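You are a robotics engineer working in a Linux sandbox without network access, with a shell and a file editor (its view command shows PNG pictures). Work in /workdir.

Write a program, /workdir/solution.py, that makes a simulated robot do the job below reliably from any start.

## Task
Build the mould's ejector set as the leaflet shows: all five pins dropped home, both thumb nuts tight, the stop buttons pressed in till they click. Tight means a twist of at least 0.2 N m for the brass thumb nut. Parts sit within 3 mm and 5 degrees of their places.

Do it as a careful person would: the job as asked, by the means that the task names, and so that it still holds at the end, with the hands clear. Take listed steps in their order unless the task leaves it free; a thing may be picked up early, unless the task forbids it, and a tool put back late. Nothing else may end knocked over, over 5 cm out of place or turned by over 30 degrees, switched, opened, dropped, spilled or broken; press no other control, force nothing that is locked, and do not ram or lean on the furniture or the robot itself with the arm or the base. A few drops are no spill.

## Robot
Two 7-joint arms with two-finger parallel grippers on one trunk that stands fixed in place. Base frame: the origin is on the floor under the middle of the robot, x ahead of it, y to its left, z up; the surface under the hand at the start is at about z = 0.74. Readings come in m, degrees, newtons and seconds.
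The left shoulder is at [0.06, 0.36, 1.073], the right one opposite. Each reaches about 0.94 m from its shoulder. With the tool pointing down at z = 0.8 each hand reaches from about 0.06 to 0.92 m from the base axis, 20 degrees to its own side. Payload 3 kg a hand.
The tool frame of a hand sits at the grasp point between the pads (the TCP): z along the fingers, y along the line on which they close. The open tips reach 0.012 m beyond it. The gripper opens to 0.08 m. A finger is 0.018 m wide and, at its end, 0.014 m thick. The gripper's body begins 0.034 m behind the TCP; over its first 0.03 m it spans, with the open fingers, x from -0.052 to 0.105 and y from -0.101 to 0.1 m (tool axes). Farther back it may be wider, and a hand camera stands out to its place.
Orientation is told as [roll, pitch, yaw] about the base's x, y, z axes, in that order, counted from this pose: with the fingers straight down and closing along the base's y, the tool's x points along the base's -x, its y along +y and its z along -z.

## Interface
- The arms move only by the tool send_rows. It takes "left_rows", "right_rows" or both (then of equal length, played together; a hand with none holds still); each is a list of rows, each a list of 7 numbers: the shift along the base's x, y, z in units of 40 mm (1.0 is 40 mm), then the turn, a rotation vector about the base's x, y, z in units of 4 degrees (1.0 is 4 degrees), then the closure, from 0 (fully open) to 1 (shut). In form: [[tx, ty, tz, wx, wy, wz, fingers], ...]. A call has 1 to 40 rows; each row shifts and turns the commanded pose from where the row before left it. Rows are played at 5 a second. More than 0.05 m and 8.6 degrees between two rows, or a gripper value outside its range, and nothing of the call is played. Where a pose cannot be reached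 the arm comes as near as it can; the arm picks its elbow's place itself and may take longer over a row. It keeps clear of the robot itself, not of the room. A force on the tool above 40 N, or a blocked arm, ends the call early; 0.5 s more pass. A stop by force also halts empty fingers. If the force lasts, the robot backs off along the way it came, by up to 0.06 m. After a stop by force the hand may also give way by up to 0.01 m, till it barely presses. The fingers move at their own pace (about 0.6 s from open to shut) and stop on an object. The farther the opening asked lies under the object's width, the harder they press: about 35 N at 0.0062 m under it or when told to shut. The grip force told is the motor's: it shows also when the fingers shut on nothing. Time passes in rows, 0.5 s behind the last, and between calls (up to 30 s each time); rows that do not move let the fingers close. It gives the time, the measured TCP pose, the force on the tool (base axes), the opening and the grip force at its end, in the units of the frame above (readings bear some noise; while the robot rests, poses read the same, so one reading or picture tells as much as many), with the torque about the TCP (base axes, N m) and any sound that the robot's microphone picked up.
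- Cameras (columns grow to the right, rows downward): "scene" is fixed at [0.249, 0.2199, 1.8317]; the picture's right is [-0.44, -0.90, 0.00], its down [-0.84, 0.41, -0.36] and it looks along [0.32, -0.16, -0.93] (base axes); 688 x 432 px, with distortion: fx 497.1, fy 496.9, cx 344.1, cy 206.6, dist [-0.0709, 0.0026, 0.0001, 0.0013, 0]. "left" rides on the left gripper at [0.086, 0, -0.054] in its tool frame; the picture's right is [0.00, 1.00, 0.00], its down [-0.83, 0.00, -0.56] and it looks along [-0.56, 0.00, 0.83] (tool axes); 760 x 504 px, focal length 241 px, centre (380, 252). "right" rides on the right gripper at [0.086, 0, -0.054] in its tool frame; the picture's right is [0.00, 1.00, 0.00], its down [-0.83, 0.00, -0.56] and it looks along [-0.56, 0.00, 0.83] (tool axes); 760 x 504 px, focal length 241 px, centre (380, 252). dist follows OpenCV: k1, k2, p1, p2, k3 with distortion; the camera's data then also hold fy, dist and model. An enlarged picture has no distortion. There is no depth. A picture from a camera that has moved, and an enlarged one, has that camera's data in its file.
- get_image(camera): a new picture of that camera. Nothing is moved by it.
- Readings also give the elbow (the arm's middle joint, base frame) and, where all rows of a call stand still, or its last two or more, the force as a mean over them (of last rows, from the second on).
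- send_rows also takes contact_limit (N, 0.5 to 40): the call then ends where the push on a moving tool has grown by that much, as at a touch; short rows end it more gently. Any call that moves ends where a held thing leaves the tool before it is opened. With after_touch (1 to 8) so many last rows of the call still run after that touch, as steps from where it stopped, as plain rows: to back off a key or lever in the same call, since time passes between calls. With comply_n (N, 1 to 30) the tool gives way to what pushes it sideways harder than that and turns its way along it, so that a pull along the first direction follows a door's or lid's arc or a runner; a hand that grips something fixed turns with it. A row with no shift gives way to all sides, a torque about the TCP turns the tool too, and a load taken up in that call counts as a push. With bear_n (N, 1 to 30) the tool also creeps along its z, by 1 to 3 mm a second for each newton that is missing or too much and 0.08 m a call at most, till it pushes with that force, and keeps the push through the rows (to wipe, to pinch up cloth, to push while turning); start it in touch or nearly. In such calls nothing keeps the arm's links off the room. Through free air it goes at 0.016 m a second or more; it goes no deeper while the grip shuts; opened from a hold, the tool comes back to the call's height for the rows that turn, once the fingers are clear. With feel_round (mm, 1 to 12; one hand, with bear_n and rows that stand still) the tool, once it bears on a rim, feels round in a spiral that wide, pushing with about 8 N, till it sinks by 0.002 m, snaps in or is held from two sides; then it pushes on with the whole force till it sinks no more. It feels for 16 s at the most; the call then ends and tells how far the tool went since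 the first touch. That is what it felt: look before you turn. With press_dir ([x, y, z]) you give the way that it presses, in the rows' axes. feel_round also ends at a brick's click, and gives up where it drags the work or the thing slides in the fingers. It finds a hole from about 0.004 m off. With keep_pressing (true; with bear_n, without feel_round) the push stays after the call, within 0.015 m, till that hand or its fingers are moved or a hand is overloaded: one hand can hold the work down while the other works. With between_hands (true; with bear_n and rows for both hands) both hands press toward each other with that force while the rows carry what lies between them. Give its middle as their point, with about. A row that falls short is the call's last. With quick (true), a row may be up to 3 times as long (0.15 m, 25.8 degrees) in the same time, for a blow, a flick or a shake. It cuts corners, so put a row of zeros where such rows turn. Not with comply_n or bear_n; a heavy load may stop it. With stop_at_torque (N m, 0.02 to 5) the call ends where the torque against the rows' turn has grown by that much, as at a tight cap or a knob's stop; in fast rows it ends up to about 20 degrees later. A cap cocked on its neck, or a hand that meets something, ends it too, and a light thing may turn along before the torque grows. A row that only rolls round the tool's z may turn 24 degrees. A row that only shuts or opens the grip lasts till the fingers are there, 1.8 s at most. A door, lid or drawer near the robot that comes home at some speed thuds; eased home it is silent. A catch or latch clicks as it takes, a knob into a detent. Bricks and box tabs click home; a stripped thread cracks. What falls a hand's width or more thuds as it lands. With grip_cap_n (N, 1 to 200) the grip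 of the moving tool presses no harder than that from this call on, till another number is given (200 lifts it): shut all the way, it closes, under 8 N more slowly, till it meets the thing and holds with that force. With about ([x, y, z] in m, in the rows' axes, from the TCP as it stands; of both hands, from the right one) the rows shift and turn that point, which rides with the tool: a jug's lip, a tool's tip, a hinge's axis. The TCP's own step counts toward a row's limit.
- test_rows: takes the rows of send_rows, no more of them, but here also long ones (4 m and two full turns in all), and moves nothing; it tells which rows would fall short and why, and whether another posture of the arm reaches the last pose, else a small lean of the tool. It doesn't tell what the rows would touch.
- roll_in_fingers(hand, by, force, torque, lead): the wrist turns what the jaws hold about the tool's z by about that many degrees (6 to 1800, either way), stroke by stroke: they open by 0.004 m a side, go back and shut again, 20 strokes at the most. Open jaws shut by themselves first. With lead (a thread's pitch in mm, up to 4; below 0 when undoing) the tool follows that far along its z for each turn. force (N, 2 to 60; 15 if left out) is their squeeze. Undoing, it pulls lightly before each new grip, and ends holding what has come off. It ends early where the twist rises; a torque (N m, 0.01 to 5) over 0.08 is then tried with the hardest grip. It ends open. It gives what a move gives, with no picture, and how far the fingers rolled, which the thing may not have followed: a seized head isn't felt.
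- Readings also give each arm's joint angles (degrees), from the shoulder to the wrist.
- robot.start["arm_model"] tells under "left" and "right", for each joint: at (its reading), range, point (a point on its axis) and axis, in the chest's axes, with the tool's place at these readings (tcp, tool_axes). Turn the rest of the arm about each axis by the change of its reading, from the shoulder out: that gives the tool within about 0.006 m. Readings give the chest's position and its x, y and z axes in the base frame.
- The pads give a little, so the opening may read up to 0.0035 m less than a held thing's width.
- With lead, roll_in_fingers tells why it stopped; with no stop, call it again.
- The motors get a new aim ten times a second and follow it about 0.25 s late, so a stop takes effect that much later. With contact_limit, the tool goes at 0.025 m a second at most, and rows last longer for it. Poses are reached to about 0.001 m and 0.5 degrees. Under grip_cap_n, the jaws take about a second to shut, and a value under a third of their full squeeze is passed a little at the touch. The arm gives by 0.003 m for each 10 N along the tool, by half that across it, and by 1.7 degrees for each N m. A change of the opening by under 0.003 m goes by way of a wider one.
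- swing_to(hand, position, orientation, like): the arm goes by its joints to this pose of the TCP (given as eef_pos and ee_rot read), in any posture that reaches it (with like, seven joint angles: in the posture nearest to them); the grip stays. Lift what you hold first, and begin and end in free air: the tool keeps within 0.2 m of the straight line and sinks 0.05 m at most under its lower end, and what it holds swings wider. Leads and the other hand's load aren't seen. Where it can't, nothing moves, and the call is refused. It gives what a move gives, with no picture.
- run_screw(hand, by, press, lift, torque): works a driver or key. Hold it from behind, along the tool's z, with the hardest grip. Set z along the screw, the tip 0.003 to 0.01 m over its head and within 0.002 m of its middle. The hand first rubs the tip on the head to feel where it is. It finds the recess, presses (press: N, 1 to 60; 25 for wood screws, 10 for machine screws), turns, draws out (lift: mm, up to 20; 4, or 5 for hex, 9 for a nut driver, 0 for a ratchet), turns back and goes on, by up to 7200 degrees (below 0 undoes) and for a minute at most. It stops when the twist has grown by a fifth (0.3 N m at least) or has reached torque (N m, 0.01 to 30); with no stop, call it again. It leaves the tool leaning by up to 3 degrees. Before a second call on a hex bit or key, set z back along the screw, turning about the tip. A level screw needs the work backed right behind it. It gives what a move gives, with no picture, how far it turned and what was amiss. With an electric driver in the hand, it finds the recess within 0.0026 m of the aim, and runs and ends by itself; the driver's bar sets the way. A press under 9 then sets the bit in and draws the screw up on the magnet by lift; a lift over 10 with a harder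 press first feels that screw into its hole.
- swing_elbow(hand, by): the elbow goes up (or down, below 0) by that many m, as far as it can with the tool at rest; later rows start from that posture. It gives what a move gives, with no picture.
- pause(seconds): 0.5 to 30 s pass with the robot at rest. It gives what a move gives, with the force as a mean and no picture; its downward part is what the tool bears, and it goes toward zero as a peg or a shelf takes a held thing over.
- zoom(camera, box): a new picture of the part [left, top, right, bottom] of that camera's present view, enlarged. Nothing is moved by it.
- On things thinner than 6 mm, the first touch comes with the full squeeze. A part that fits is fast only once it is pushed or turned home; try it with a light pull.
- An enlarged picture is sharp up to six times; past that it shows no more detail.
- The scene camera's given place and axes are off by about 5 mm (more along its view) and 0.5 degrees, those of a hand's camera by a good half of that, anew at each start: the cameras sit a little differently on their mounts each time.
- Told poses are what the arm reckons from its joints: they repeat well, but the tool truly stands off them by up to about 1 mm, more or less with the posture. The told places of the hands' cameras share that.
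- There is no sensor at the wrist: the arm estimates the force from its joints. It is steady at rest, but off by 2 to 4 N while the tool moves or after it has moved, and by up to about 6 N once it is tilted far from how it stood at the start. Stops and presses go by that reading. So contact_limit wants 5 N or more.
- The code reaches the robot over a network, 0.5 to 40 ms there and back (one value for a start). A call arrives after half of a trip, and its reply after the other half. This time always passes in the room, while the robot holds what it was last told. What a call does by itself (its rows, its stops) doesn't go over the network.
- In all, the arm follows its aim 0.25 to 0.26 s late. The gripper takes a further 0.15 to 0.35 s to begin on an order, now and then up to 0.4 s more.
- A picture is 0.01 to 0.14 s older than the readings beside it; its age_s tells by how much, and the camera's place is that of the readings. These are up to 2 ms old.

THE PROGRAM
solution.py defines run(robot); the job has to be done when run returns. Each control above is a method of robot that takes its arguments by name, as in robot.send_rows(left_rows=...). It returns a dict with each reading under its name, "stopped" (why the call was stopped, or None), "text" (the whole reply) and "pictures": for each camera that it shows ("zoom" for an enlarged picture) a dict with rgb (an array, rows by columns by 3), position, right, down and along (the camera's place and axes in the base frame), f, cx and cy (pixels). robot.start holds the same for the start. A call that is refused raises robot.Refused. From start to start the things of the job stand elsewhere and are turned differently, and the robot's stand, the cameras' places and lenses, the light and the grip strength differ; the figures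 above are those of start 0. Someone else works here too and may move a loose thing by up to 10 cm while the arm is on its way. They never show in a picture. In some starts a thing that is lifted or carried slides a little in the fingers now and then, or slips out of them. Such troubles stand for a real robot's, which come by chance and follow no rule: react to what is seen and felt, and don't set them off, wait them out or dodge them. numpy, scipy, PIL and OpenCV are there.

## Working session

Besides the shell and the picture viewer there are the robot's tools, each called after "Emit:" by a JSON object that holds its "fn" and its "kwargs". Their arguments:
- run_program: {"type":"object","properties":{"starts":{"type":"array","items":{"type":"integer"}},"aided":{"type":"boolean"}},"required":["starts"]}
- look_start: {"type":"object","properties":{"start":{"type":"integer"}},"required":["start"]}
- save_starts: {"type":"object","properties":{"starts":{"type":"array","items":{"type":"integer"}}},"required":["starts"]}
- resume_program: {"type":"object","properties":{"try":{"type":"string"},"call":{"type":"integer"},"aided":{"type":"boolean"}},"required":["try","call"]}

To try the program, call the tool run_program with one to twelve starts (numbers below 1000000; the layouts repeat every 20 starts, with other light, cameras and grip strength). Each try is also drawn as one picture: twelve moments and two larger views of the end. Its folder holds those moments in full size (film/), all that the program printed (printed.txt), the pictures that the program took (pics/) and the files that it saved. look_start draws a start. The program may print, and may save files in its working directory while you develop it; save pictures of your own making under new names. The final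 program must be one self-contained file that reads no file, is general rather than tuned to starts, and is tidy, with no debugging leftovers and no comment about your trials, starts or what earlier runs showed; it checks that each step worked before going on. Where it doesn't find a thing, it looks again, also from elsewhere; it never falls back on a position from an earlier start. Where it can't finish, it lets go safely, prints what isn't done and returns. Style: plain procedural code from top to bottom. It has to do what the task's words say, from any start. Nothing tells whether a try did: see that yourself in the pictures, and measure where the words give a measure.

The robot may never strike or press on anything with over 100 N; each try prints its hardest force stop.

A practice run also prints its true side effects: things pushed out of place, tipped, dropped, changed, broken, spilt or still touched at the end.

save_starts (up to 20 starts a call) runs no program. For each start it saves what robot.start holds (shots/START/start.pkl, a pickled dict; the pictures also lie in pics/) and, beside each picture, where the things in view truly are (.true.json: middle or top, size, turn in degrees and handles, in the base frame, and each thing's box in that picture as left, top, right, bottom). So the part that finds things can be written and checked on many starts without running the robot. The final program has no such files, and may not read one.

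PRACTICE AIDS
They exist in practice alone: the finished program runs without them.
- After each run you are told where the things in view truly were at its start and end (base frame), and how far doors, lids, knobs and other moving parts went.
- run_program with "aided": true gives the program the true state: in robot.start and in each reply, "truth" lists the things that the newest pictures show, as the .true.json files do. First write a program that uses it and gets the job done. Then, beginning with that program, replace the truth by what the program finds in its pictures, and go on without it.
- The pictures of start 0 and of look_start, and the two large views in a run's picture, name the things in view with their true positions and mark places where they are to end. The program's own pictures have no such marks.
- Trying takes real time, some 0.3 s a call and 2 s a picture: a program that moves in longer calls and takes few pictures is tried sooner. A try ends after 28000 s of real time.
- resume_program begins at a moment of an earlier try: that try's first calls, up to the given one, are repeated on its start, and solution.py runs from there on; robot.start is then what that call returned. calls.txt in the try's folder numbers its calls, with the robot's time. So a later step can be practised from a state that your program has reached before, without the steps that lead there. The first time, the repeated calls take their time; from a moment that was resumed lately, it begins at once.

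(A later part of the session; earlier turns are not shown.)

Emit:
{"fn": "run_program", "kwargs": {"starts": [58,33,32,24,19,20,21,25,28,29,30,31]}}

```text
start 58: the program ran to its end; ended at 694 s after 488 calls; force stops 0; side effects: none; picture: runs/027_start58/film.png
truly, at the start (base frame, m): mould core plate middle [0.439, -0.081, 0.803], turned -10.0 degrees; ejector pin middle [0.514, -0.214, 0.79], turned -93.0 degrees; ejector pin middle [0.511, -0.264, 0.79], turned -93.0 degrees; ejector pin middle [0.509, -0.314, 0.79], turned -93.0 degrees; ejector pin middle [0.506, -0.364, 0.79], turned -93.0 degrees; bronze sprue pin middle [0.463, -0.227, 0.79], turned -93.0 degrees; die spring middle [0.65, -0.112, 0.755], turned -29.0 degrees; spacer rail middle [0.411, 0.05, 0.771], turned -1.0 degrees; die spring middle [0.353, -0.205, 0.755], turned 109.0 degrees; spacer rail middle [0.598, 0.068, 0.771], turned 159.0 degrees; red retainer plate middle [0.519, 0.199, 0.757], turned -5.0 degrees; green back plate middle [0.502, 0.399, 0.746], turned 33.0 degrees; brass thumb nut middle [0.744, -0.343, 0.747], turned -49.0 degrees; black stop button middle [0.46, -0.291, 0.78], turned -93.0 degrees; brass thumb nut middle [0.345, -0.3, 0.747], turned -22.0 degrees; black stop button middle [0.457, -0.346, 0.78], turned -93.0 degrees
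truly, at the end (base frame, m): mould core plate middle [0.439, -0.081, 0.803], turned -10.0 degrees; ejector pin middle [0.482, -0.071, 0.811], turned 170.0 degrees; ejector pin middle [0.403, -0.058, 0.811], turned -29.0 degrees; die spring middle [0.37, -0.07, 0.828], turned -35.0 degrees; spacer rail middle [0.43, -0.135, 0.844], turned -10.0 degrees; spacer rail middle [0.448, -0.027, 0.844], turned 170.0 degrees; red retainer plate middle [0.439, -0.081, 0.86], turned -10.0 degrees; green back plate middle [0.439, -0.081, 0.861], turned -10.0 degrees; brass thumb nut middle [0.413, -0.076, 0.874], turned -77.0 degrees; black stop button middle [0.37, -0.053, 0.867], turned 11.0 degrees; brass thumb nut middle [0.466, -0.085, 0.874], turned -56.0 degrees; black stop button middle [0.509, -0.109, 0.867], turned -90.0 degrees; pin block middle [0.486, -0.288, 0.76], turned -93.0 degrees
#327 Trying again: the fingers did not get hold of the nut
#329 Trying again: the nut is not where it was
#488 calls 488 cpu 35 built 15

start 33: the program ran to its end; ended at 645 s after 450 calls; force stops 0; side effects: none; picture: runs/027_start33/film.png
truly, at the start (base frame, m): mould core plate middle [0.549, -0.022, 0.803], turned -95.0 degrees; ejector pin middle [0.469, -0.19, 0.79], turned -60.0 degrees; ejector pin middle [0.493, -0.234, 0.79], turned -60.0 degrees; ejector pin middle [0.518, -0.277, 0.79], turned -60.0 degrees; ejector pin middle [0.543, -0.321, 0.79], turned -60.0 degrees; bronze sprue pin middle [0.433, -0.228, 0.79], turned -60.0 degrees; die spring middle [0.426, 0.015, 0.755], turned 129.0 degrees; spacer rail middle [0.326, 0.35, 0.771], turned -42.0 degrees; die spring middle [0.286, -0.229, 0.755], turned 101.0 degrees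; spacer rail middle [0.631, 0.313, 0.771], turned 125.0 degrees; red retainer plate middle [0.464, 0.134, 0.757], turned 0.0 degrees; green back plate middle [0.378, 0.229, 0.746], turned -7.0 degrees; brass thumb nut middle [0.626, -0.317, 0.747], turned -51.0 degrees; black stop button middle [0.465, -0.285, 0.78], turned -60.0 degrees; brass thumb nut middle [0.286, -0.037, 0.747], turned 108.0 degrees; black stop button middle [0.492, -0.332, 0.78], turned -60.0 degrees
truly, at the end (base frame, m): mould core plate middle [0.549, -0.022, 0.803], turned -95.0 degrees; ejector pin middle [0.57, 0.016, 0.811], turned -65.0 degrees; ejector pin middle [0.529, -0.061, 0.811], turned -3.0 degrees; ejector pin middle [0.536, 0.019, 0.811], turned 60.0 degrees; die spring middle [0.544, -0.092, 0.828], turned 116.0 degrees; spacer rail middle [0.494, -0.018, 0.844], turned -95.0 degrees; spacer rail middle [0.604, -0.027, 0.844], turned 85.0 degrees; red retainer plate middle [0.549, -0.022, 0.86], turned 85.0 degrees; green back plate middle [0.549, -0.022, 0.861], turned -95.0 degrees; brass thumb nut middle [0.552, 0.005, 0.874], turned -48.0 degrees; black stop button middle [0.527, -0.093, 0.867], turned 15.0 degrees; brass thumb nut middle [0.547, -0.049, 0.874], turned 72.0 degrees; black stop button middle [0.572, 0.05, 0.867], turned -12.0 degrees; pin block middle [0.485, -0.267, 0.76], turned -60.0 degrees
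#450 calls 450 cpu 32 built 15

start 32: the program ran to its end; ended at 654 s after 459 calls; force stops 0; side effects: none; picture: runs/027_start32/film.png
truly, at the start (base frame, m): mould core plate middle [0.498, -0.055, 0.803], turned -177.0 degrees; ejector pin middle [0.608, -0.234, 0.79], turned -122.0 degrees; ejector pin middle [0.582, -0.276, 0.79], turned -122.0 degrees; ejector pin middle [0.555, -0.319, 0.79], turned -122.0 degrees; ejector pin middle [0.529, -0.361, 0.79], turned -122.0 degrees; bronze sprue pin middle [0.558, -0.22, 0.79], turned -122.0 degrees; die spring middle [0.753, -0.105, 0.755], turned 122.0 degrees; spacer rail middle [0.712, 0.325, 0.771], turned 96.0 degrees; die spring middle [0.765, 0.059, 0.755], turned -144.0 degrees; spacer rail middle [0.502, 0.203, 0.771], turned 59.0 degrees; red retainer plate middle [0.689, 0.191, 0.757], turned 2.0 degrees; green back plate middle [0.502, 0.423, 0.746], turned 162.0 degrees; brass thumb nut middle [0.637, -0.443, 0.747], turned -63.0 degrees; black stop button middle [0.523, -0.276, 0.78], turned -122.0 degrees; brass thumb nut middle [0.693, -0.037, 0.747], turned -121.0 degrees; black stop button middle [0.495, -0.322, 0.78], turned -122.0 degrees
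truly, at the end (base frame, m): mould core plate middle [0.498, -0.055, 0.803], turned -177.0 degrees; ejector pin middle [0.459, -0.074, 0.811], turned -74.0 degrees; ejector pin middle [0.457, -0.041, 0.811], turned -83.0 degrees; ejector pin middle [0.539, -0.069, 0.811], turned -102.0 degrees; ejector pin middle [0.537, -0.036, 0.811], turned -160.0 degrees; bronze sprue pin middle [0.498, -0.055, 0.811], turned 173.0 degrees; die spring middle [0.429, -0.059, 0.828], turned 124.0 degrees; spacer rail middle [0.501, -0.11, 0.844], turned -177.0 degrees; die spring middle [0.568, -0.051, 0.828], turned -141.0 degrees; spacer rail middle [0.495, -0.001, 0.844], turned 3.0 degrees; red retainer plate middle [0.498, -0.055, 0.86], turned 3.0 degrees; green back plate middle [0.498, -0.055, 0.861], turned -177.0 degrees; brass thumb nut middle [0.471, -0.057, 0.874], turned -82.0 degrees; black stop button middle [0.424, -0.043, 0.867], turned -127.0 degrees; brass thumb nut middle [0.525, -0.054, 0.874], turned -144.0 degrees; black stop button middle [0.572, -0.067, 0.867], turned -117.0 degrees
#206 Trying again: the green is not where it was
#206    search #206 green [501. 424. 746.]
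#208    found #208 [(0, array([456., 385., 746.]))]
#459 calls 459 cpu 31 built 15

start 24: the program ran to its end; ended at 661 s after 465 calls; force stops 0; side effects: none; picture: runs/027_start24/film.png
truly, at the start (base frame, m): mould core plate middle [0.507, 0.014, 0.803], turned 98.0 degrees; ejector pin middle [0.616, -0.163, 0.79], turned -87.0 degrees; ejector pin middle [0.618, -0.213, 0.79], turned -87.0 degrees; ejector pin middle [0.621, -0.263, 0.79], turned -87.0 degrees; ejector pin middle [0.624, -0.312, 0.79], turned -87.0 degrees; bronze sprue pin middle [0.567, -0.18, 0.79], turned -87.0 degrees; die spring middle [0.612, 0.003, 0.755], turned 99.0 degrees; spacer rail middle [0.412, 0.485, 0.771], turned -60.0 degrees; die spring middle [0.495, -0.155, 0.755], turned -146.0 degrees; spacer rail middle [0.696, 0.374, 0.771], turned -23.0 degrees; red retainer plate middle [0.354, 0.071, 0.757], turned -111.0 degrees; green back plate middle [0.601, 0.251, 0.746], turned -170.0 degrees; brass thumb nut middle [0.462, -0.216, 0.747], turned -44.0 degrees; black stop button middle [0.57, -0.245, 0.78], turned -87.0 degrees; brass thumb nut middle [0.373, -0.212, 0.747], turned 62.0 degrees; black stop button middle [0.573, -0.3, 0.78], turned -87.0 degrees
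truly, at the end (base frame, m): mould core plate middle [0.507, 0.014, 0.803], turned 98.0 degrees; ejector pin middle [0.495, -0.028, 0.811], turned -22.0 degrees; ejector pin middle [0.529, -0.023, 0.811], turned -56.0 degrees; bronze sprue pin middle [0.507, 0.014, 0.811], turned -160.0 degrees; die spring middle [0.517, -0.055, 0.828], turned 96.0 degrees; spacer rail middle [0.453, 0.007, 0.844], turned -82.0 degrees; die spring middle [0.499, 0.084, 0.828], turned -153.0 degrees; spacer rail middle [0.562, 0.021, 0.844], turned -83.0 degrees; red retainer plate middle [0.507, 0.014, 0.86], turned -82.0 degrees; green back plate middle [0.507, 0.014, 0.861], turned 98.0 degrees; brass thumb nut middle [0.51, -0.012, 0.874], turned -71.0 degrees; black stop button middle [0.501, -0.061, 0.867], turned 177.0 degrees; brass thumb nut middle [0.503, 0.041, 0.874], turned 31.0 degrees; black stop button middle [0.514, 0.088, 0.867], turned -83.0 degrees
#306 CHECK FAILED nut
#465 calls 465 cpu 34 built 15

start 19: the program ran to its end; ended at 668 s after 468 calls; force stops 0; side effects: none; picture: runs/027_start19/film.png
truly, at the start (base frame, m): mould core plate middle [0.528, -0.016, 0.803], turned 134.0 degrees; ejector pin middle [0.683, -0.21, 0.79], turned -92.0 degrees; ejector pin middle [0.681, -0.26, 0.79], turned -92.0 degrees; ejector pin middle [0.679, -0.31, 0.79], turned -92.0 degrees; ejector pin middle [0.677, -0.36, 0.79], turned -92.0 degrees; bronze sprue pin middle [0.632, -0.223, 0.79], turned -92.0 degrees; die spring middle [0.694, 0.121, 0.755], turned -163.0 degrees; spacer rail middle [0.653, 0.47, 0.771], turned -165.0 degrees; die spring middle [0.578, -0.453, 0.755], turned -52.0 degrees; spacer rail middle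 [0.579, 0.381, 0.771], turned 168.0 degrees; red retainer plate middle [0.64, 0.193, 0.757], turned 8.0 degrees; green back plate middle [0.489, 0.298, 0.746], turned 170.0 degrees; brass thumb nut middle [0.549, -0.198, 0.747], turned -6.0 degrees; black stop button middle [0.63, -0.288, 0.78], turned -92.0 degrees; brass thumb nut middle [0.7, -0.075, 0.747], turned -126.0 degrees; black stop button middle [0.628, -0.343, 0.78], turned -92.0 degrees
truly, at the end (base frame, m): mould core plate middle [0.529, -0.016, 0.803], turned 134.0 degrees; ejector pin middle [0.488, 0.002, 0.811], turned -117.0 degrees; ejector pin middle [0.544, -0.056, 0.811], turned -93.0 degrees; bronze sprue pin middle [0.529, -0.016, 0.811], turned 19.0 degrees; die spring middle [0.578, -0.066, 0.828], turned -153.0 degrees; spacer rail middle [0.569, 0.022, 0.844], turned 134.0 degrees; spacer rail middle [0.489, -0.054, 0.844], turned 134.0 degrees; red retainer plate middle [0.528, -0.016, 0.86], turned -46.0 degrees; green back plate middle [0.528, -0.016, 0.861], turned 134.0 degrees; brass thumb nut middle [0.51, 0.004, 0.874], turned -15.0 degrees; black stop button middle [0.567, -0.08, 0.867], turned -96.0 degrees; brass thumb nut middle [0.547, -0.035, 0.874], turned -160.0 degrees; black stop button middle [0.49, 0.048, 0.867], turned -146.0 degrees
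#468 calls 468 cpu 29 built 15

start 20: the program ran to its end; ended at 685 s after 472 calls; force stops 0; side effects: none; picture: runs/027_start20/film.png
truly, at the start (base frame, m): mould core plate middle [0.511, 0.082, 0.803], turned 122.0 degrees; ejector pin middle [0.566, -0.092, 0.79], turned -81.0 degrees; ejector pin middle [0.573, -0.142, 0.79], turned -81.0 degrees; ejector pin middle [0.581, -0.191, 0.79], turned -81.0 degrees; ejector pin middle [0.588, -0.241, 0.79], turned -81.0 degrees; bronze sprue pin middle [0.518, -0.115, 0.79], turned -81.0 degrees; die spring middle [0.683, -0.048, 0.755], turned 61.0 degrees; spacer rail middle [0.503, 0.483, 0.771], turned -62.0 degrees; die spring middle [0.703, -0.101, 0.755], turned -18.0 degrees; spacer rail middle [0.715, 0.192, 0.771], turned -27.0 degrees; red retainer plate middle [0.498, 0.258, 0.757], turned -8.0 degrees; green back plate middle [0.682, 0.388, 0.746], turned 94.0 degrees; brass thumb nut middle [0.724, 0.082, 0.747], turned -55.0 degrees; black stop button middle [0.528, -0.179, 0.78], turned -81.0 degrees; brass thumb nut middle [0.666, -0.326, 0.747], turned -84.0 degrees; black stop button middle [0.536, -0.233, 0.78], turned -81.0 degrees
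truly, at the end (base frame, m): mould core plate middle [0.511, 0.082, 0.803], turned 122.0 degrees; ejector pin middle [0.504, 0.125, 0.811], turned 2.0 degrees; ejector pin middle [0.475, 0.107, 0.811], turned -55.0 degrees; ejector pin middle [0.518, 0.04, 0.811], turned -69.0 degrees; ejector pin middle [0.546, 0.057, 0.811], turned -147.0 degrees; bronze sprue pin middle [0.511, 0.082, 0.811], turned 3.0 degrees; die spring middle [0.549, 0.023, 0.828], turned 61.0 degrees; spacer rail middle [0.557, 0.112, 0.844], turned -58.0 degrees; die spring middle [0.474, 0.142, 0.828], turned -6.0 degrees; spacer rail middle [0.464, 0.053, 0.844], turned -58.0 degrees; red retainer plate middle [0.511, 0.082, 0.86], turned -58.0 degrees; green back plate middle [0.51, 0.082, 0.861], turned 122.0 degrees; brass thumb nut middle [0.525, 0.059, 0.874], turned -138.0 degrees; black stop button middle [0.486, 0.153, 0.867], turned -28.0 degrees; brass thumb nut middle [0.496, 0.105, 0.874], turned -113.0 degrees; black stop button middle [0.535, 0.012, 0.867], turned -78.0 degrees
#472 calls 472 cpu 31 built 15

start 21: the program ran to its end; ended at 704 s after 484 calls; force stops 0; side effects: none; picture: runs/027_start21/film.png
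truly, at the start (base frame, m): mould core plate middle [0.461, 0.079, 0.803], turned -51.0 degrees; ejector pin middle [0.647, -0.101, 0.79], turned -92.0 degrees; ejector pin middle [0.645, -0.151, 0.79], turned -92.0 degrees; ejector pin middle [0.644, -0.201, 0.79], turned -92.0 degrees; ejector pin middle [0.643, -0.251, 0.79], turned -92.0 degrees; bronze sprue pin middle [0.597, -0.115, 0.79], turned -92.0 degrees; die spring middle [0.664, 0.014, 0.755], turned -91.0 degrees; spacer rail middle [0.704, 0.476, 0.771], turned -140.0 degrees; die spring middle [0.612, 0.119, 0.755], turned 115.0 degrees; spacer rail middle [0.499, 0.392, 0.771], turned 17.0 degrees; red retainer plate middle [0.679, 0.264, 0.757], turned -96.0 degrees; green back plate middle [0.381, 0.321, 0.746], turned -91.0 degrees; brass thumb nut middle [0.504, -0.251, 0.747], turned 149.0 degrees; black stop button middle [0.595, -0.18, 0.78], turned -92.0 degrees; brass thumb nut middle [0.383, -0.097, 0.747], turned -160.0 degrees; black stop button middle [0.593, -0.235, 0.78], turned -92.0 degrees
truly, at the end (base frame, m): mould core plate middle [0.461, 0.079, 0.803], turned -51.0 degrees; ejector pin middle [0.5, 0.059, 0.811], turned -124.0 degrees; ejector pin middle [0.423, 0.1, 0.811], turned -157.0 degrees; ejector pin middle [0.473, 0.038, 0.811], turned -67.0 degrees; ejector pin middle [0.449, 0.122, 0.811], turned -95.0 degrees; bronze sprue pin middle [0.461, 0.08, 0.811], turned 3.0 degrees; die spring middle [0.505, 0.026, 0.828], turned -92.0 degrees; spacer rail middle [0.418, 0.044, 0.844], turned 129.0 degrees; die spring middle [0.417, 0.134, 0.828], turned 114.0 degrees; spacer rail middle [0.504, 0.114, 0.844], turned -51.0 degrees; red retainer plate middle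 [0.461, 0.08, 0.86], turned -51.0 degrees; green back plate middle [0.461, 0.08, 0.861], turned -51.0 degrees; brass thumb nut middle [0.444, 0.101, 0.874], turned 117.0 degrees; black stop button middle [0.494, 0.012, 0.867], turned -171.0 degrees; brass thumb nut middle [0.478, 0.059, 0.874], turned 170.0 degrees; black stop button middle [0.428, 0.147, 0.867], turned -91.0 degrees
#208 Trying again: the green is not where it was
#208    search #208 green [382. 320. 746.]
#210    found #210 [(0, array([359., 371., 746.]))]
#484 calls 484 cpu 34 built 15

start 25: the program ran to its end; ended at 671 s after 465 calls; force stops 0; side effects: none; picture: runs/027_start25/film.png
truly, at the start (base frame, m): mould core plate middle [0.506, 0.092, 0.803], turned 147.0 degrees; ejector pin middle [0.638, -0.214, 0.79], turned -109.0 degrees; ejector pin middle [0.621, -0.261, 0.79], turned -109.0 degrees; ejector pin middle [0.605, -0.308, 0.79], turned -109.0 degrees; ejector pin middle [0.588, -0.356, 0.79], turned -109.0 degrees; bronze sprue pin middle [0.586, -0.212, 0.79], turned -109.0 degrees; die spring middle [0.404, -0.286, 0.755], turned 76.0 degrees; spacer rail middle [0.528, 0.479, 0.771], turned -176.0 degrees; die spring middle [0.657, -0.11, 0.755], turned -137.0 degrees; spacer rail middle [0.751, 0.426, 0.771], turned -115.0 degrees; red retainer plate middle [0.518, 0.251, 0.757], turned 0.0 degrees; green back plate middle [0.518, 0.343, 0.746], turned -166.0 degrees; brass thumb nut middle [0.409, -0.198, 0.747], turned 122.0 degrees; black stop button middle [0.564, -0.273, 0.78], turned -109.0 degrees; brass thumb nut middle [0.716, 0.02, 0.747], turned -60.0 degrees; black stop button middle [0.546, -0.325, 0.78], turned -109.0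 degrees
truly, at the end (base frame, m): mould core plate middle [0.506, 0.092, 0.803], turned 147.0 degrees; ejector pin middle [0.55, 0.084, 0.811], turned -110.0 degrees; ejector pin middle [0.464, 0.1, 0.811], turned 176.0 degrees; bronze sprue pin middle [0.507, 0.092, 0.811], turned -170.0 degrees; die spring middle [0.565, 0.053, 0.828], turned 66.0 degrees; spacer rail middle [0.536, 0.138, 0.844], turned 147.0 degrees; die spring middle [0.447, 0.131, 0.828], turned -141.0 degrees; spacer rail middle [0.475, 0.046, 0.844], turned -33.0 degrees; red retainer plate middle [0.507, 0.092, 0.86], turned -33.0 degrees; green back plate middle [0.506, 0.092, 0.861], turned 147.0 degrees; brass thumb nut middle [0.484, 0.107, 0.874], turned 85.0 degrees; black stop button middle [0.455, 0.146, 0.867], turned -113.0 degrees; brass thumb nut middle [0.529, 0.077, 0.874], turned -94.0 degrees; black stop button middle [0.558, 0.038, 0.867], turned -164.0 degrees; pin block middle [0.59, -0.277, 0.76], turned -109.0 degrees
#434 Trying again: the rail is not where it was
#434    search #434 rail [751. 426. 771.]
#436    found #436 [(0, array([751., 426., 771.]))]
#465 calls 465 cpu 42 built 15

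start 28: the program ran to its end; ended at 664 s after 464 calls; force stops 0; side effects: none; picture: runs/027_start28/film.png
truly, at the start (base frame, m): mould core plate middle [0.63, 0.035, 0.803], turned -100.0 degrees; ejector pin middle [0.615, -0.163, 0.79], turned -83.0 degrees; ejector pin middle [0.621, -0.212, 0.79], turned -83.0 degrees; ejector pin middle [0.627, -0.262, 0.79], turned -83.0 degrees; ejector pin middle [0.634, -0.311, 0.79], turned -83.0 degrees; bronze sprue pin middle [0.567, -0.184, 0.79], turned -83.0 degrees; die spring middle [0.465, -0.328, 0.755], turned 69.0 degrees; spacer rail middle [0.649, 0.299, 0.771], turned -62.0 degrees; die spring middle [0.471, -0.124, 0.755], turned 157.0 degrees; spacer rail middle [0.515, 0.469, 0.771], turned 179.0 degrees; red retainer plate middle [0.449, 0.198, 0.757], turned 52.0 degrees; green back plate middle [0.489, 0.358, 0.746], turned 162.0 degrees; brass thumb nut middle [0.39, 0.006, 0.747], turned -116.0 degrees; black stop button middle [0.575, -0.248, 0.78], turned -83.0 degrees; brass thumb nut middle [0.696, -0.212, 0.747], turned -160.0 degrees; black stop button middle [0.582, -0.303, 0.78], turned -83.0 degrees
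truly, at the end (base frame, m): mould core plate middle [0.63, 0.035, 0.803], turned -100.0 degrees; ejector pin middle [0.621, 0.077, 0.811], turned 33.0 degrees; ejector pin middle [0.64, -0.007, 0.811], turned -83.0 degrees; ejector pin middle [0.606, -0.002, 0.811], turned -21.0 degrees; bronze sprue pin middle [0.63, 0.034, 0.811], turned -132.0 degrees; spacer rail middle [0.575, 0.045, 0.844], turned -100.0 degrees; die spring middle [0.618, -0.034, 0.828], turned 156.0 degrees; spacer rail middle [0.684, 0.025, 0.844], turned 80.0 degrees; red retainer plate middle [0.63, 0.035, 0.86], turned 80.0 degrees; green back plate middle [0.63, 0.035, 0.861], turned 80.0 degrees; brass thumb nut middle [0.625, 0.008, 0.874], turned -134.0 degrees; black stop button middle [0.601, -0.034, 0.867], turned -10.0 degrees; brass thumb nut middle [0.635, 0.061, 0.874], turned -152.0 degrees; black stop button middle [0.659, 0.104, 0.867], turned -50.0 degrees
#372 CHECK FAILED nut
#464 calls 464 cpu 31 built 15

start 29: the program ran to its end; ended at 629 s after 441 calls; force stops 0; side effects: none; picture: runs/027_start29/film.png
truly, at the start (base frame, m): mould core plate middle [0.299, -0.041, 0.803], turned -95.0 degrees; ejector pin middle [0.563, -0.198, 0.79], turned -101.0 degrees; ejector pin middle [0.554, -0.247, 0.79], turned -101.0 degrees; ejector pin middle [0.544, -0.297, 0.79], turned -101.0 degrees; ejector pin middle [0.534, -0.346, 0.79], turned -101.0 degrees; bronze sprue pin middle [0.511, -0.203, 0.79], turned -101.0 degrees; die spring middle [0.547, -0.445, 0.755], turned -134.0 degrees; spacer rail middle [0.531, 0.338, 0.771], turned 51.0 degrees; die spring middle [0.458, -0.055, 0.755], turned 125.0 degrees; spacer rail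 middle [0.491, 0.503, 0.771], turned 167.0 degrees; red retainer plate middle [0.488, 0.156, 0.757], turned -140.0 degrees; green back plate middle [0.338, 0.272, 0.746], turned 73.0 degrees; brass thumb nut middle [0.544, 0.025, 0.747], turned 4.0 degrees; black stop button middle [0.499, -0.267, 0.78], turned -101.0 degrees; brass thumb nut middle [0.385, -0.211, 0.747], turned 15.0 degrees; black stop button middle [0.488, -0.321, 0.78], turned -101.0 degrees
truly, at the end (base frame, m): mould core plate middle [0.299, -0.041, 0.803], turned -95.0 degrees; ejector pin middle [0.312, -0.083, 0.811], turned 7.0 degrees; ejector pin middle [0.286, 0.0, 0.811], turned -106.0 degrees; bronze sprue pin middle [0.299, -0.041, 0.811], turned -155.0 degrees; die spring middle [0.293, -0.111, 0.828], turned -119.0 degrees; spacer rail middle [0.244, -0.037, 0.844], turned 86.0 degrees; die spring middle [0.304, 0.028, 0.828], turned 130.0 degrees; spacer rail middle [0.354, -0.045, 0.844], turned 86.0 degrees; red retainer plate middle [0.299, -0.042, 0.86], turned -95.0 degrees; green back plate middle [0.299, -0.041, 0.861], turned 85.0 degrees; brass thumb nut middle [0.297, -0.068, 0.874], turned -29.0 degrees; black stop button middle [0.276, -0.113, 0.867], turned -45.0 degrees; brass thumb nut middle [0.301, -0.015, 0.874], turned -21.0 degrees; black stop button middle [0.322, 0.03, 0.867], turned -55.0 degrees; pin block middle [0.525, -0.267, 0.76], turned -101.0 degrees
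#441 calls 441 cpu 29 built 15

start 30: the program ran to its end; ended at 680 s after 465 calls; force stops 0; side effects: none; picture: runs/027_start30/film.png
truly, at the start (base frame, m): mould core plate middle [0.571, 0.097, 0.803], turned 2.0 degrees; ejector pin middle [0.587, -0.176, 0.79], turned -90.0 degrees; ejector pin middle [0.587, -0.226, 0.79], turned -90.0 degrees; ejector pin middle [0.587, -0.276, 0.79], turned -90.0 degrees; ejector pin middle [0.587, -0.326, 0.79], turned -90.0 degrees; bronze sprue pin middle [0.537, -0.191, 0.79], turned -90.0 degrees; die spring middle [0.451, -0.272, 0.755], turned 32.0 degrees; spacer rail middle [0.462, 0.307, 0.771], turned -110.0 degrees; die spring middle [0.66, -0.131, 0.755], turned -136.0 degrees; spacer rail middle [0.448, 0.473, 0.771], turned 11.0 degrees; red retainer plate middle [0.661, 0.232, 0.757], turned 15.0 degrees; green back plate middle [0.669, 0.396, 0.746], turned 138.0 degrees; brass thumb nut middle [0.395, -0.118, 0.747], turned 73.0 degrees; black stop button middle [0.537, -0.256, 0.78], turned -90.0 degrees; brass thumb nut middle [0.376, -0.456, 0.747], turned -112.0 degrees; black stop button middle [0.537, -0.311, 0.78], turned -90.0 degrees
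truly, at the end (base frame, m): mould core plate middle [0.571, 0.097, 0.803], turned 2.0 degrees; ejector pin middle [0.53, 0.112, 0.811], turned -10.0 degrees; bronze sprue pin middle [0.57, 0.097, 0.811], turned -140.0 degrees; die spring middle [0.642, 0.099, 0.828], turned 34.0 degrees; spacer rail middle [0.57, 0.152, 0.844], turned -178.0 degrees; die spring middle [0.501, 0.096, 0.828], turned -133.0 degrees; spacer rail middle [0.573, 0.042, 0.844], turned 2.0 degrees; red retainer plate middle [0.57, 0.097, 0.86], turned 2.0 degrees; green back plate middle [0.57, 0.097, 0.861], turned -178.0 degrees; brass thumb nut middle [0.543, 0.096, 0.874], turned 42.0 degrees; brass thumb nut middle [0.597, 0.097, 0.874], turned -147.0 degrees; black stop button middle [0.644, 0.082, 0.867], turned -88.0 degrees; pin block middle [0.563, -0.251, 0.76], turned -90.0 degrees
#438 Trying again: the rail slipped out of the fingers
#438    search #438 rail [461. 307. 814.]
#440    found #440 [(0, array([461., 307., 771.]))]
#465 calls 465 cpu 42 built 15

start 31: the program ran to its end; ended at 677 s after 466 calls; force stops 0; side effects: none; picture: runs/027_start31/film.png
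truly, at the start (base frame, m): mould core plate middle [0.612, -0.031, 0.803], turned -171.0 degrees; ejector pin middle [0.572, -0.235, 0.79], turned -90.0 degrees; ejector pin middle [0.572, -0.285, 0.79], turned -90.0 degrees; ejector pin middle [0.573, -0.335, 0.79], turned -90.0 degrees; ejector pin middle [0.573, -0.385, 0.79], turned -90.0 degrees; bronze sprue pin middle [0.522, -0.25, 0.79], turned -90.0 degrees; die spring middle [0.41, 0.044, 0.755], turned 102.0 degrees; spacer rail middle [0.472, 0.448, 0.771], turned 61.0 degrees; die spring middle [0.792, -0.3, 0.755], turned -91.0 degrees; spacer rail middle [0.702, 0.189, 0.771], turned 97.0 degrees; red retainer plate middle [0.455, 0.207, 0.757], turned 6.0 degrees; green back plate middle [0.525, 0.312, 0.746], turned -11.0 degrees; brass thumb nut middle [0.47, 0.117, 0.747], turned 64.0 degrees; black stop button middle [0.523, -0.315, 0.78], turned -90.0 degrees; brass thumb nut middle [0.441, -0.128, 0.747], turned 57.0 degrees; black stop button middle [0.523, -0.37, 0.78], turned -90.0 degrees
truly, at the end (base frame, m): mould core plate middle [0.612, -0.031, 0.803], turned -171.0 degrees; ejector pin middle [0.65, -0.008, 0.811], turned 176.0 degrees; ejector pin middle [0.571, -0.021, 0.811], turned -35.0 degrees; bronze sprue pin middle [0.613, -0.031, 0.811], turned -153.0 degrees; die spring middle [0.544, -0.042, 0.828], turned 101.0 degrees; spacer rail middle [0.622, -0.085, 0.844], turned 9.0 degrees; die spring middle [0.682, -0.02, 0.828], turned -122.0 degrees; spacer rail middle [0.604, 0.024, 0.844], turned 9.0 degrees; red retainer plate middle [0.613, -0.031, 0.86], turned 9.0 degrees; green back plate middle [0.613, -0.031, 0.861], turned 9.0 degrees; brass thumb nut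 middle [0.586, -0.035, 0.874], turned 30.0 degrees; black stop button middle [0.538, -0.026, 0.867], turned -81.0 degrees; brass thumb nut middle [0.64, -0.026, 0.874], turned 20.0 degrees; black stop button middle [0.688, -0.036, 0.867], turned -90.0 degrees; pin block middle [0.549, -0.31, 0.76], turned -90.0 degrees
#373 CHECK FAILED nut
#466 calls 466 cpu 33 built 15
```

```bash
cd /workdir; ls runs/027_start58; cat runs/027_start58/printed.txt | head; grep -h "twist check" runs/027_*/detail.txt | grep -v spring | awk '{print $3, $(NF-1), $NF}' | sort | awk '{k=$1; if(!(k in mn)||$2<mn[k])mn[k]=$2; n[k]++; if($3!="True")f[k]++} END{for(k in n)print k,n[k],"min share",mn[k],"colour fails",f[k]}'; grep -B3 "CHECK FAILED" runs/027_*/detail.txt | cut -c1-220; grep -B8 -A8 "get hold of the nut" runs/027_start58/detail.txt | cut -c1-200;  grep -B8 -A8 "rail is not where" runs/027_start25/detail.txt | cut -c1-200; grep -h "twist \[" runs/027_*/detail.txt
```

```text
calls.txt
detail.txt
film
film.png
log.pkl
pics
printed.txt
solution.py
#327 Trying again: the fingers did not get hold of the nut
#329 Trying again: the nut is not where it was
#488 calls 488 cpu 35 built 15
nut 24 min share 0.66 colour fails 3
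red 12 min share 0.73 colour fails 
rail 24 min share 0.67 colour fails 
sprue 12 min share 0.6 colour fails 
pin 48 min share 0.62 colour fails 
button 24 min share 0.55 colour fails 
green 12 min share 0.57 colour fails 
runs/027_start24/detail.txt-   twist [-0.06 -0.07 -0.08 -0.1  -0.07  0.13  0.13  0.15  0.18  0.18  0.25  0.13 -0.01  0.14  0.14  0.09]
runs/027_start24/detail.txt-    fit #306 nut [0.39 0.07 0.  ] [0. 0. 0.] share 0.81 [511.4 -12.5 867. ] 0.1s
runs/027_start24/detail.txt-   twist check nut [0.39 0.07 0.  ] 0.81 False
runs/027_start24/detail.txt:CHECK FAILED nut
--
runs/027_start28/detail.txt-   twist [-0.15 -0.08 -0.04 -0.09  0.04  0.15  0.19  0.18  0.16  0.12  0.06  0.24  0.03 -0.08 -0.06  0.03]
runs/027_start28/detail.txt-    fit #372 nut [ 0.03 -0.87  0.  ] [0. 0. 0.] share 0.84 [634.8  60.7 867. ] 0.1s
runs/027_start28/detail.txt-   twist check nut [ 0.03 -0.87  0.  ] 0.84 False
runs/027_start28/detail.txt:CHECK FAILED nut
--
runs/027_start31/detail.txt-   twist [-0.05  0.01 -0.05 -0.08  0.16  0.04  0.1   0.2   0.08  0.01  0.11  0.01  0.14  0.15  0.34  0.32]
runs/027_start31/detail.txt-    fit #373 nut [0.53 0.3  0.  ] [ 0.  0. -0.] share 0.82 [639.7 -25.5 867. ] 0.1s
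runs/027_start31/detail.txt-   twist check nut [0.53 0.3  0.  ] 0.82 False
runs/027_start31/detail.txt:CHECK FAILED nut
   short -0.3 True [-0.8, -1.1, 2.0]
   twist [-0.14  0.05  0.11  0.    0.07  0.03  0.05  0.23  0.19  0.19  0.32  0.37  0.48  0.47  0.25  0.3 ]
    fit #316 nut [0.12 0.65 0.  ] [0. 0. 0.] share 0.85 [412.7 -75.9 867. ] 0.1s
   twist check nut [0.12 0.65 0.  ] 0.85 True
== nut (-27, 0, 867.0)  #316 t=450
    fit #319 nut [-0.78 -0.84  0.  ] [0. 0. 0.] share 0.97 [ 345.4 -300.1  740. ] 0.1s
   got plan #319 nut left rest 0 [ 345. -300.  748.] cost 9 
    fit #322 nut [ 0.24 -1.79  0.  ] [0. 0. 0.] share 0.53 [ 345.6 -301.8  740. ] 0.1s
Trying again: the fingers did not get hold of the nut
    fit #329 nut [-2.26 -4.8   0.  ] [0. 0. 0.] share 0.17 [ 343.4 -306.7  740. ] 0.1s
    fit #329 refine nut None
    fit #329 nut [ 0.08 -0.03  0.  ] [0. 0. 0.] share 0.86 [ 321.7 -244.3  740. ] 0.1s
    fit #329 nut [ 1.39 -0.47  0.  ] [0. 0. 0.] share 0.14 [ 499.4 -216.4  780. ] 0.1s
    fit #329 examine nut [(0, array([ 322., -244.,  748.]), np.float64(1.0))]
Trying again: the nut is not where it was
    fit #331 nut [-0.39  0.12  0.  ] [0. 0. 0.] share 0.83 [ 321.3 -244.2  740. ] 0.1s
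   got plan #331 nut left rest 0 [ 321. -244.  748.] cost 8 
    fit #434 rail [ 0.99 -0.38 -0.  ] [0.   0.   1.73] share 0.50 [765.4 458.1 740. ] 0.1s
    fit #434 rail [0.87 3.1  0.  ] [ 0.    0.   -0.43] share 0.38 [713.8 460.6 749. ] 0.1s
    fit #434 rail [-1.19 -2.69  0.  ] [ 0.    0.   -0.35] share 0.41 [742.9 440.4 749. ] 0.1s
    fit #434 rail [0.35 1.29 0.  ] [ 0.    0.   -0.33] share 0.38 [688.1 469.5 749. ] 0.1s
    fit #434 rail [1.02 0.23 0.  ] [ 0.    0.   -0.38] share 0.40 [769.2 432.5 749. ] 0.1s
    fit #434 rail [-0.16 -1.93  0.  ] [ 0.    0.   -0.34] share 0.47 [736.8 426.7 749. ] 0.1s
    fit #434 rail [-0.73  0.52  0.  ] [ 0.    0.   -0.42] share 0.46 [705.  441.2 749. ] 0.1s
    fit #434 examine rail []
Trying again: the rail is not where it was
   search #434 rail [751. 426. 771.]
    fit #436 rail [-0.47 -0.11  0.  ] [ 0.   0.  -0.4] share 0.89 [750.8 426.3 740. ] 0.1s
    fit #436 rail [-0.09 -0.75  0.  ] [0.   0.   1.68] share 0.52 [760.8 448.4 740. ] 0.1s
    fit #436 rail [0.48 0.89 0.  ] [0.   0.   1.62] share 0.50 [757.8 441.7 740. ] 0.2s
    fit #436 rail [-0.54 -2.88  0.  ] [0.   0.   1.58] share 0.46 [743.5 410.3 740. ] 0.1s
    fit #436 rail [-0.    0.07  0.  ] [ 0.    0.   -0.35] share 0.45 [774.1 433.6 740. ] 0.1s
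    fit #436 rail [ 0.32 -0.34  0.  ] [0.   0.   1.43] share 0.31 [778. 486. 740.] 0.1s
    fit #436 rail [-0.48 -1.28  0.  ] [ 0.    0.   -0.29] share 0.40 [741.3 427.7 749. ] 0.1s
   twist [ 0.05 -0.01  0.01  0.1   0.37  0.31  0.29  0.12  0.22  0.25  0.39  0.48  0.5   0.48  0.39  0.24]
   twist [ 0.01  0.1  -0.02 -0.08  0.25  0.21  0.2   0.41  0.42  0.4   0.36  0.19  0.14  0.07  0.08  0.01]
   twist [-0.05 -0.07  0.09 -0.01  0.35  0.29  0.29  0.62  0.27  0.35  0.27  0.18  0.32  0.25  0.02  0.14]
   twist [-0.03  0.09 -0.01 -0.04  0.33  0.3   0.44  0.46  0.42  0.51  0.39  0.4   0.46  0.28  0.25  0.34]
   twist [-0.11 -0.16 -0.11  0.17  0.09  0.28  0.2   0.01  0.05  0.19  0.3   0.17  0.32  0.48  0.33  0.45]
   twist [ 0.06 -0.02  0.21  0.06  0.03  0.22  0.21  0.08  0.19  0.4   0.2   0.46  0.45  0.3   0.34  0.02]
   twist [-0.06 -0.07 -0.08 -0.1  -0.07  0.13  0.13  0.15  0.18  0.18  0.25  0.13 -0.01  0.14  0.14  0.09]
   twist [ 0.12  0.13  0.06  0.07  0.07  0.22  0.3   0.3   0.34  0.22  0.22  0.06 -0.03  0.   -0.08 -0.04]
   twist [0.16 0.13 0.08 0.17 0.5  0.59 0.47 0.5  0.41 0.35 0.28 0.25 0.03 0.27 0.43 0.5 ]
   twist [-0.23 -0.18 -0.14 -0.14 -0.08 -0.17 -0.17 -0.08  0.07  0.22  0.27  0.15  0.21  0.13  0.09  0.04]
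   twist [ 0.01 -0.1   0.14 -0.1   0.06  0.16  0.17  0.29  0.24  0.26  0.12  0.1   0.03  0.15 -0.05 -0.14]
   twist [-0.15 -0.08 -0.04 -0.09  0.04  0.15  0.19  0.18  0.16  0.12  0.06  0.24  0.03 -0.08 -0.06  0.03]
   twist [-0.15 -0.1  -0.04 -0.13  0.17  0.16  0.15  0.14  0.11  0.19  0.21  0.07  0.25  0.25  0.13  0.  ]
   twist [-0.11 -0.09 -0.18 -0.22 -0.21 -0.05  0.15  0.15  0.31  0.24  0.19  0.23  0.31  0.14  0.03  0.12]
   twist [-0.05 -0.11 -0.19 -0.09 -0.12 -0.06 -0.11 -0.1   0.01  0.19  0.27  0.26  0.29  0.23  0.36  0.39]
   twist [-0.02 -0.05 -0.08 -0.24  0.14  0.44  0.29  0.35  0.26 -0.04  0.14  0.17  0.08  0.05  0.21  0.21]
   twist [ 0.11  0.09 -0.03  0.07  0.28  0.18  0.17  0.32  0.42  0.45  0.58  0.71  0.56  0.51  0.43  0.44]
   twist [-0.05  0.01 -0.05 -0.08  0.16  0.04  0.1   0.2   0.08  0.01  0.11  0.01  0.14  0.15  0.34  0.32]
   twist [0.17 0.19 0.11 0.32 0.25 0.15 0.1  0.19 0.26 0.33 0.41 0.45 0.48 0.49 0.6  0.48]
   twist [0.2  0.27 0.21 0.14 0.35 0.4  0.48 0.46 0.22 0.22 0.23 0.05 0.31 0.52 0.29 0.42]
   twist [-0.02 -0.06 -0.03 -0.06  0.15  0.17  0.25  0.36  0.4   0.24  0.19  0.18  0.09  0.07 -0.04  0.07]
   twist [ 0.14 -0.03 -0.09  0.    0.15  0.11  0.06  0.18  0.26  0.31  0.42  0.44  0.46  0.35  0.09  0.24]
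   twist [-0.14  0.05  0.11  0.    0.07  0.03  0.05  0.23  0.19  0.19  0.32  0.37  0.48  0.47  0.25  0.3 ]
   twist [0.08 0.14 0.15 0.03 0.32 0.5  0.44 0.49 0.44 0.37 0.22 0.29 0.27 0.1  0.04 0.16]
```

```bash
cd /workdir; cat dev/nut3.py; ls dev; ls runs | tr '\n' ' '; for r in runs/*; do if [ -f $r/log.pkl ] && grep -q "truth" $r/log.pkl; then echo -n "$(basename $r) "; fi; done
```

```text
import pickle,sys,numpy as np
for run in sys.argv[1:]:
    L=pickle.load(open(f'/workdir/runs/{run}/log.pkl','rb')); tr={}
    for e in L['log']:
        if e[0]=='call':
            for x in e[4].get('truth',[]):
                if 'nut' in x['name'] and 0.872<x['centre'][2]<0.8812 and x['tilt']<2:
                    k=[q for q in tr if np.hypot(q[0]-x['centre'][0],q[1]-x['centre'][1])<0.01]
                    k=k[0] if k else tuple(x['centre'][:2]); tr.setdefault(k,[]).append((e[1],x['yaw'],x['centre'][2]))
    print(run,[(round(sum((a[1]-b[1]+30)%360-30 for a,b in zip(v,v[1:]))),v[-1][2]) for v in tr.values()])
ba.py
ba2.py
ba3.py
calR.pkl
calls.py
ex.py
hand.py
lay.py
layouts.pkl
lib0.py
lib1.py
mask.py
mk.py
mont.py
multi.py
nut.py
nut2.py
nut3.py
raw.py
reach.pkl
reach.py
show.py
t1.py
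t2.py
t3.py
t4.py
t5.py
t6.py
t7.py
x_drop.py
x_feel.py
x_nut.py
002_start0 003_start0 004_start0 005_start0 006_start0 007_start0 008_start0 009_start0 010_start0 011_start0 012_start0 013_start0 014_start0 015_start0 016_start0 017_start0 017_start1 017_start2 017_start3 017_start4 017_start5 017_start6 017_start7 017_start8 017_start9 018_start0 019_start1 019_start2 019_start3 020_start1 021_start10 021_start11 021_start12 021_start13 021_start14 021_start15 021_start4 021_start5 021_start6 021_start7 021_start8 021_start9 022_start11 022_start12 022_start9 023_start13 023_start16 023_start17 023_start18 023_start4 023_start6 024_start22 024_start23 024_start24 024_start26 024_start27 024_start32 024_start33 024_start34 024_start36 024_start37 024_start38 024_start39 025_start22 025_start24 025_start27 025_start34 025_start39 026_start23 026_start33 026_start58 027_start19 027_start20 027_start21 027_start24 027_start25 027_start28 027_start29 027_start30 027_start31 027_start32 027_start33 027_start58 021_start10 021_start11 021_start12 021_start13 021_start14 021_start15 021_start4 021_start5 021_start6 021_start7 021_start8 021_start9 022_start11 022_start12 022_start9 023_start13 023_start16 023_start17 023_start18 023_start4 023_start6 024_start22 024_start23 024_start24 024_start26 024_start27 024_start32 024_start33 024_start34 024_start36 024_start37 024_start38 024_start39 025_start22 025_start24 025_start27 025_start34 025_start39 
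```

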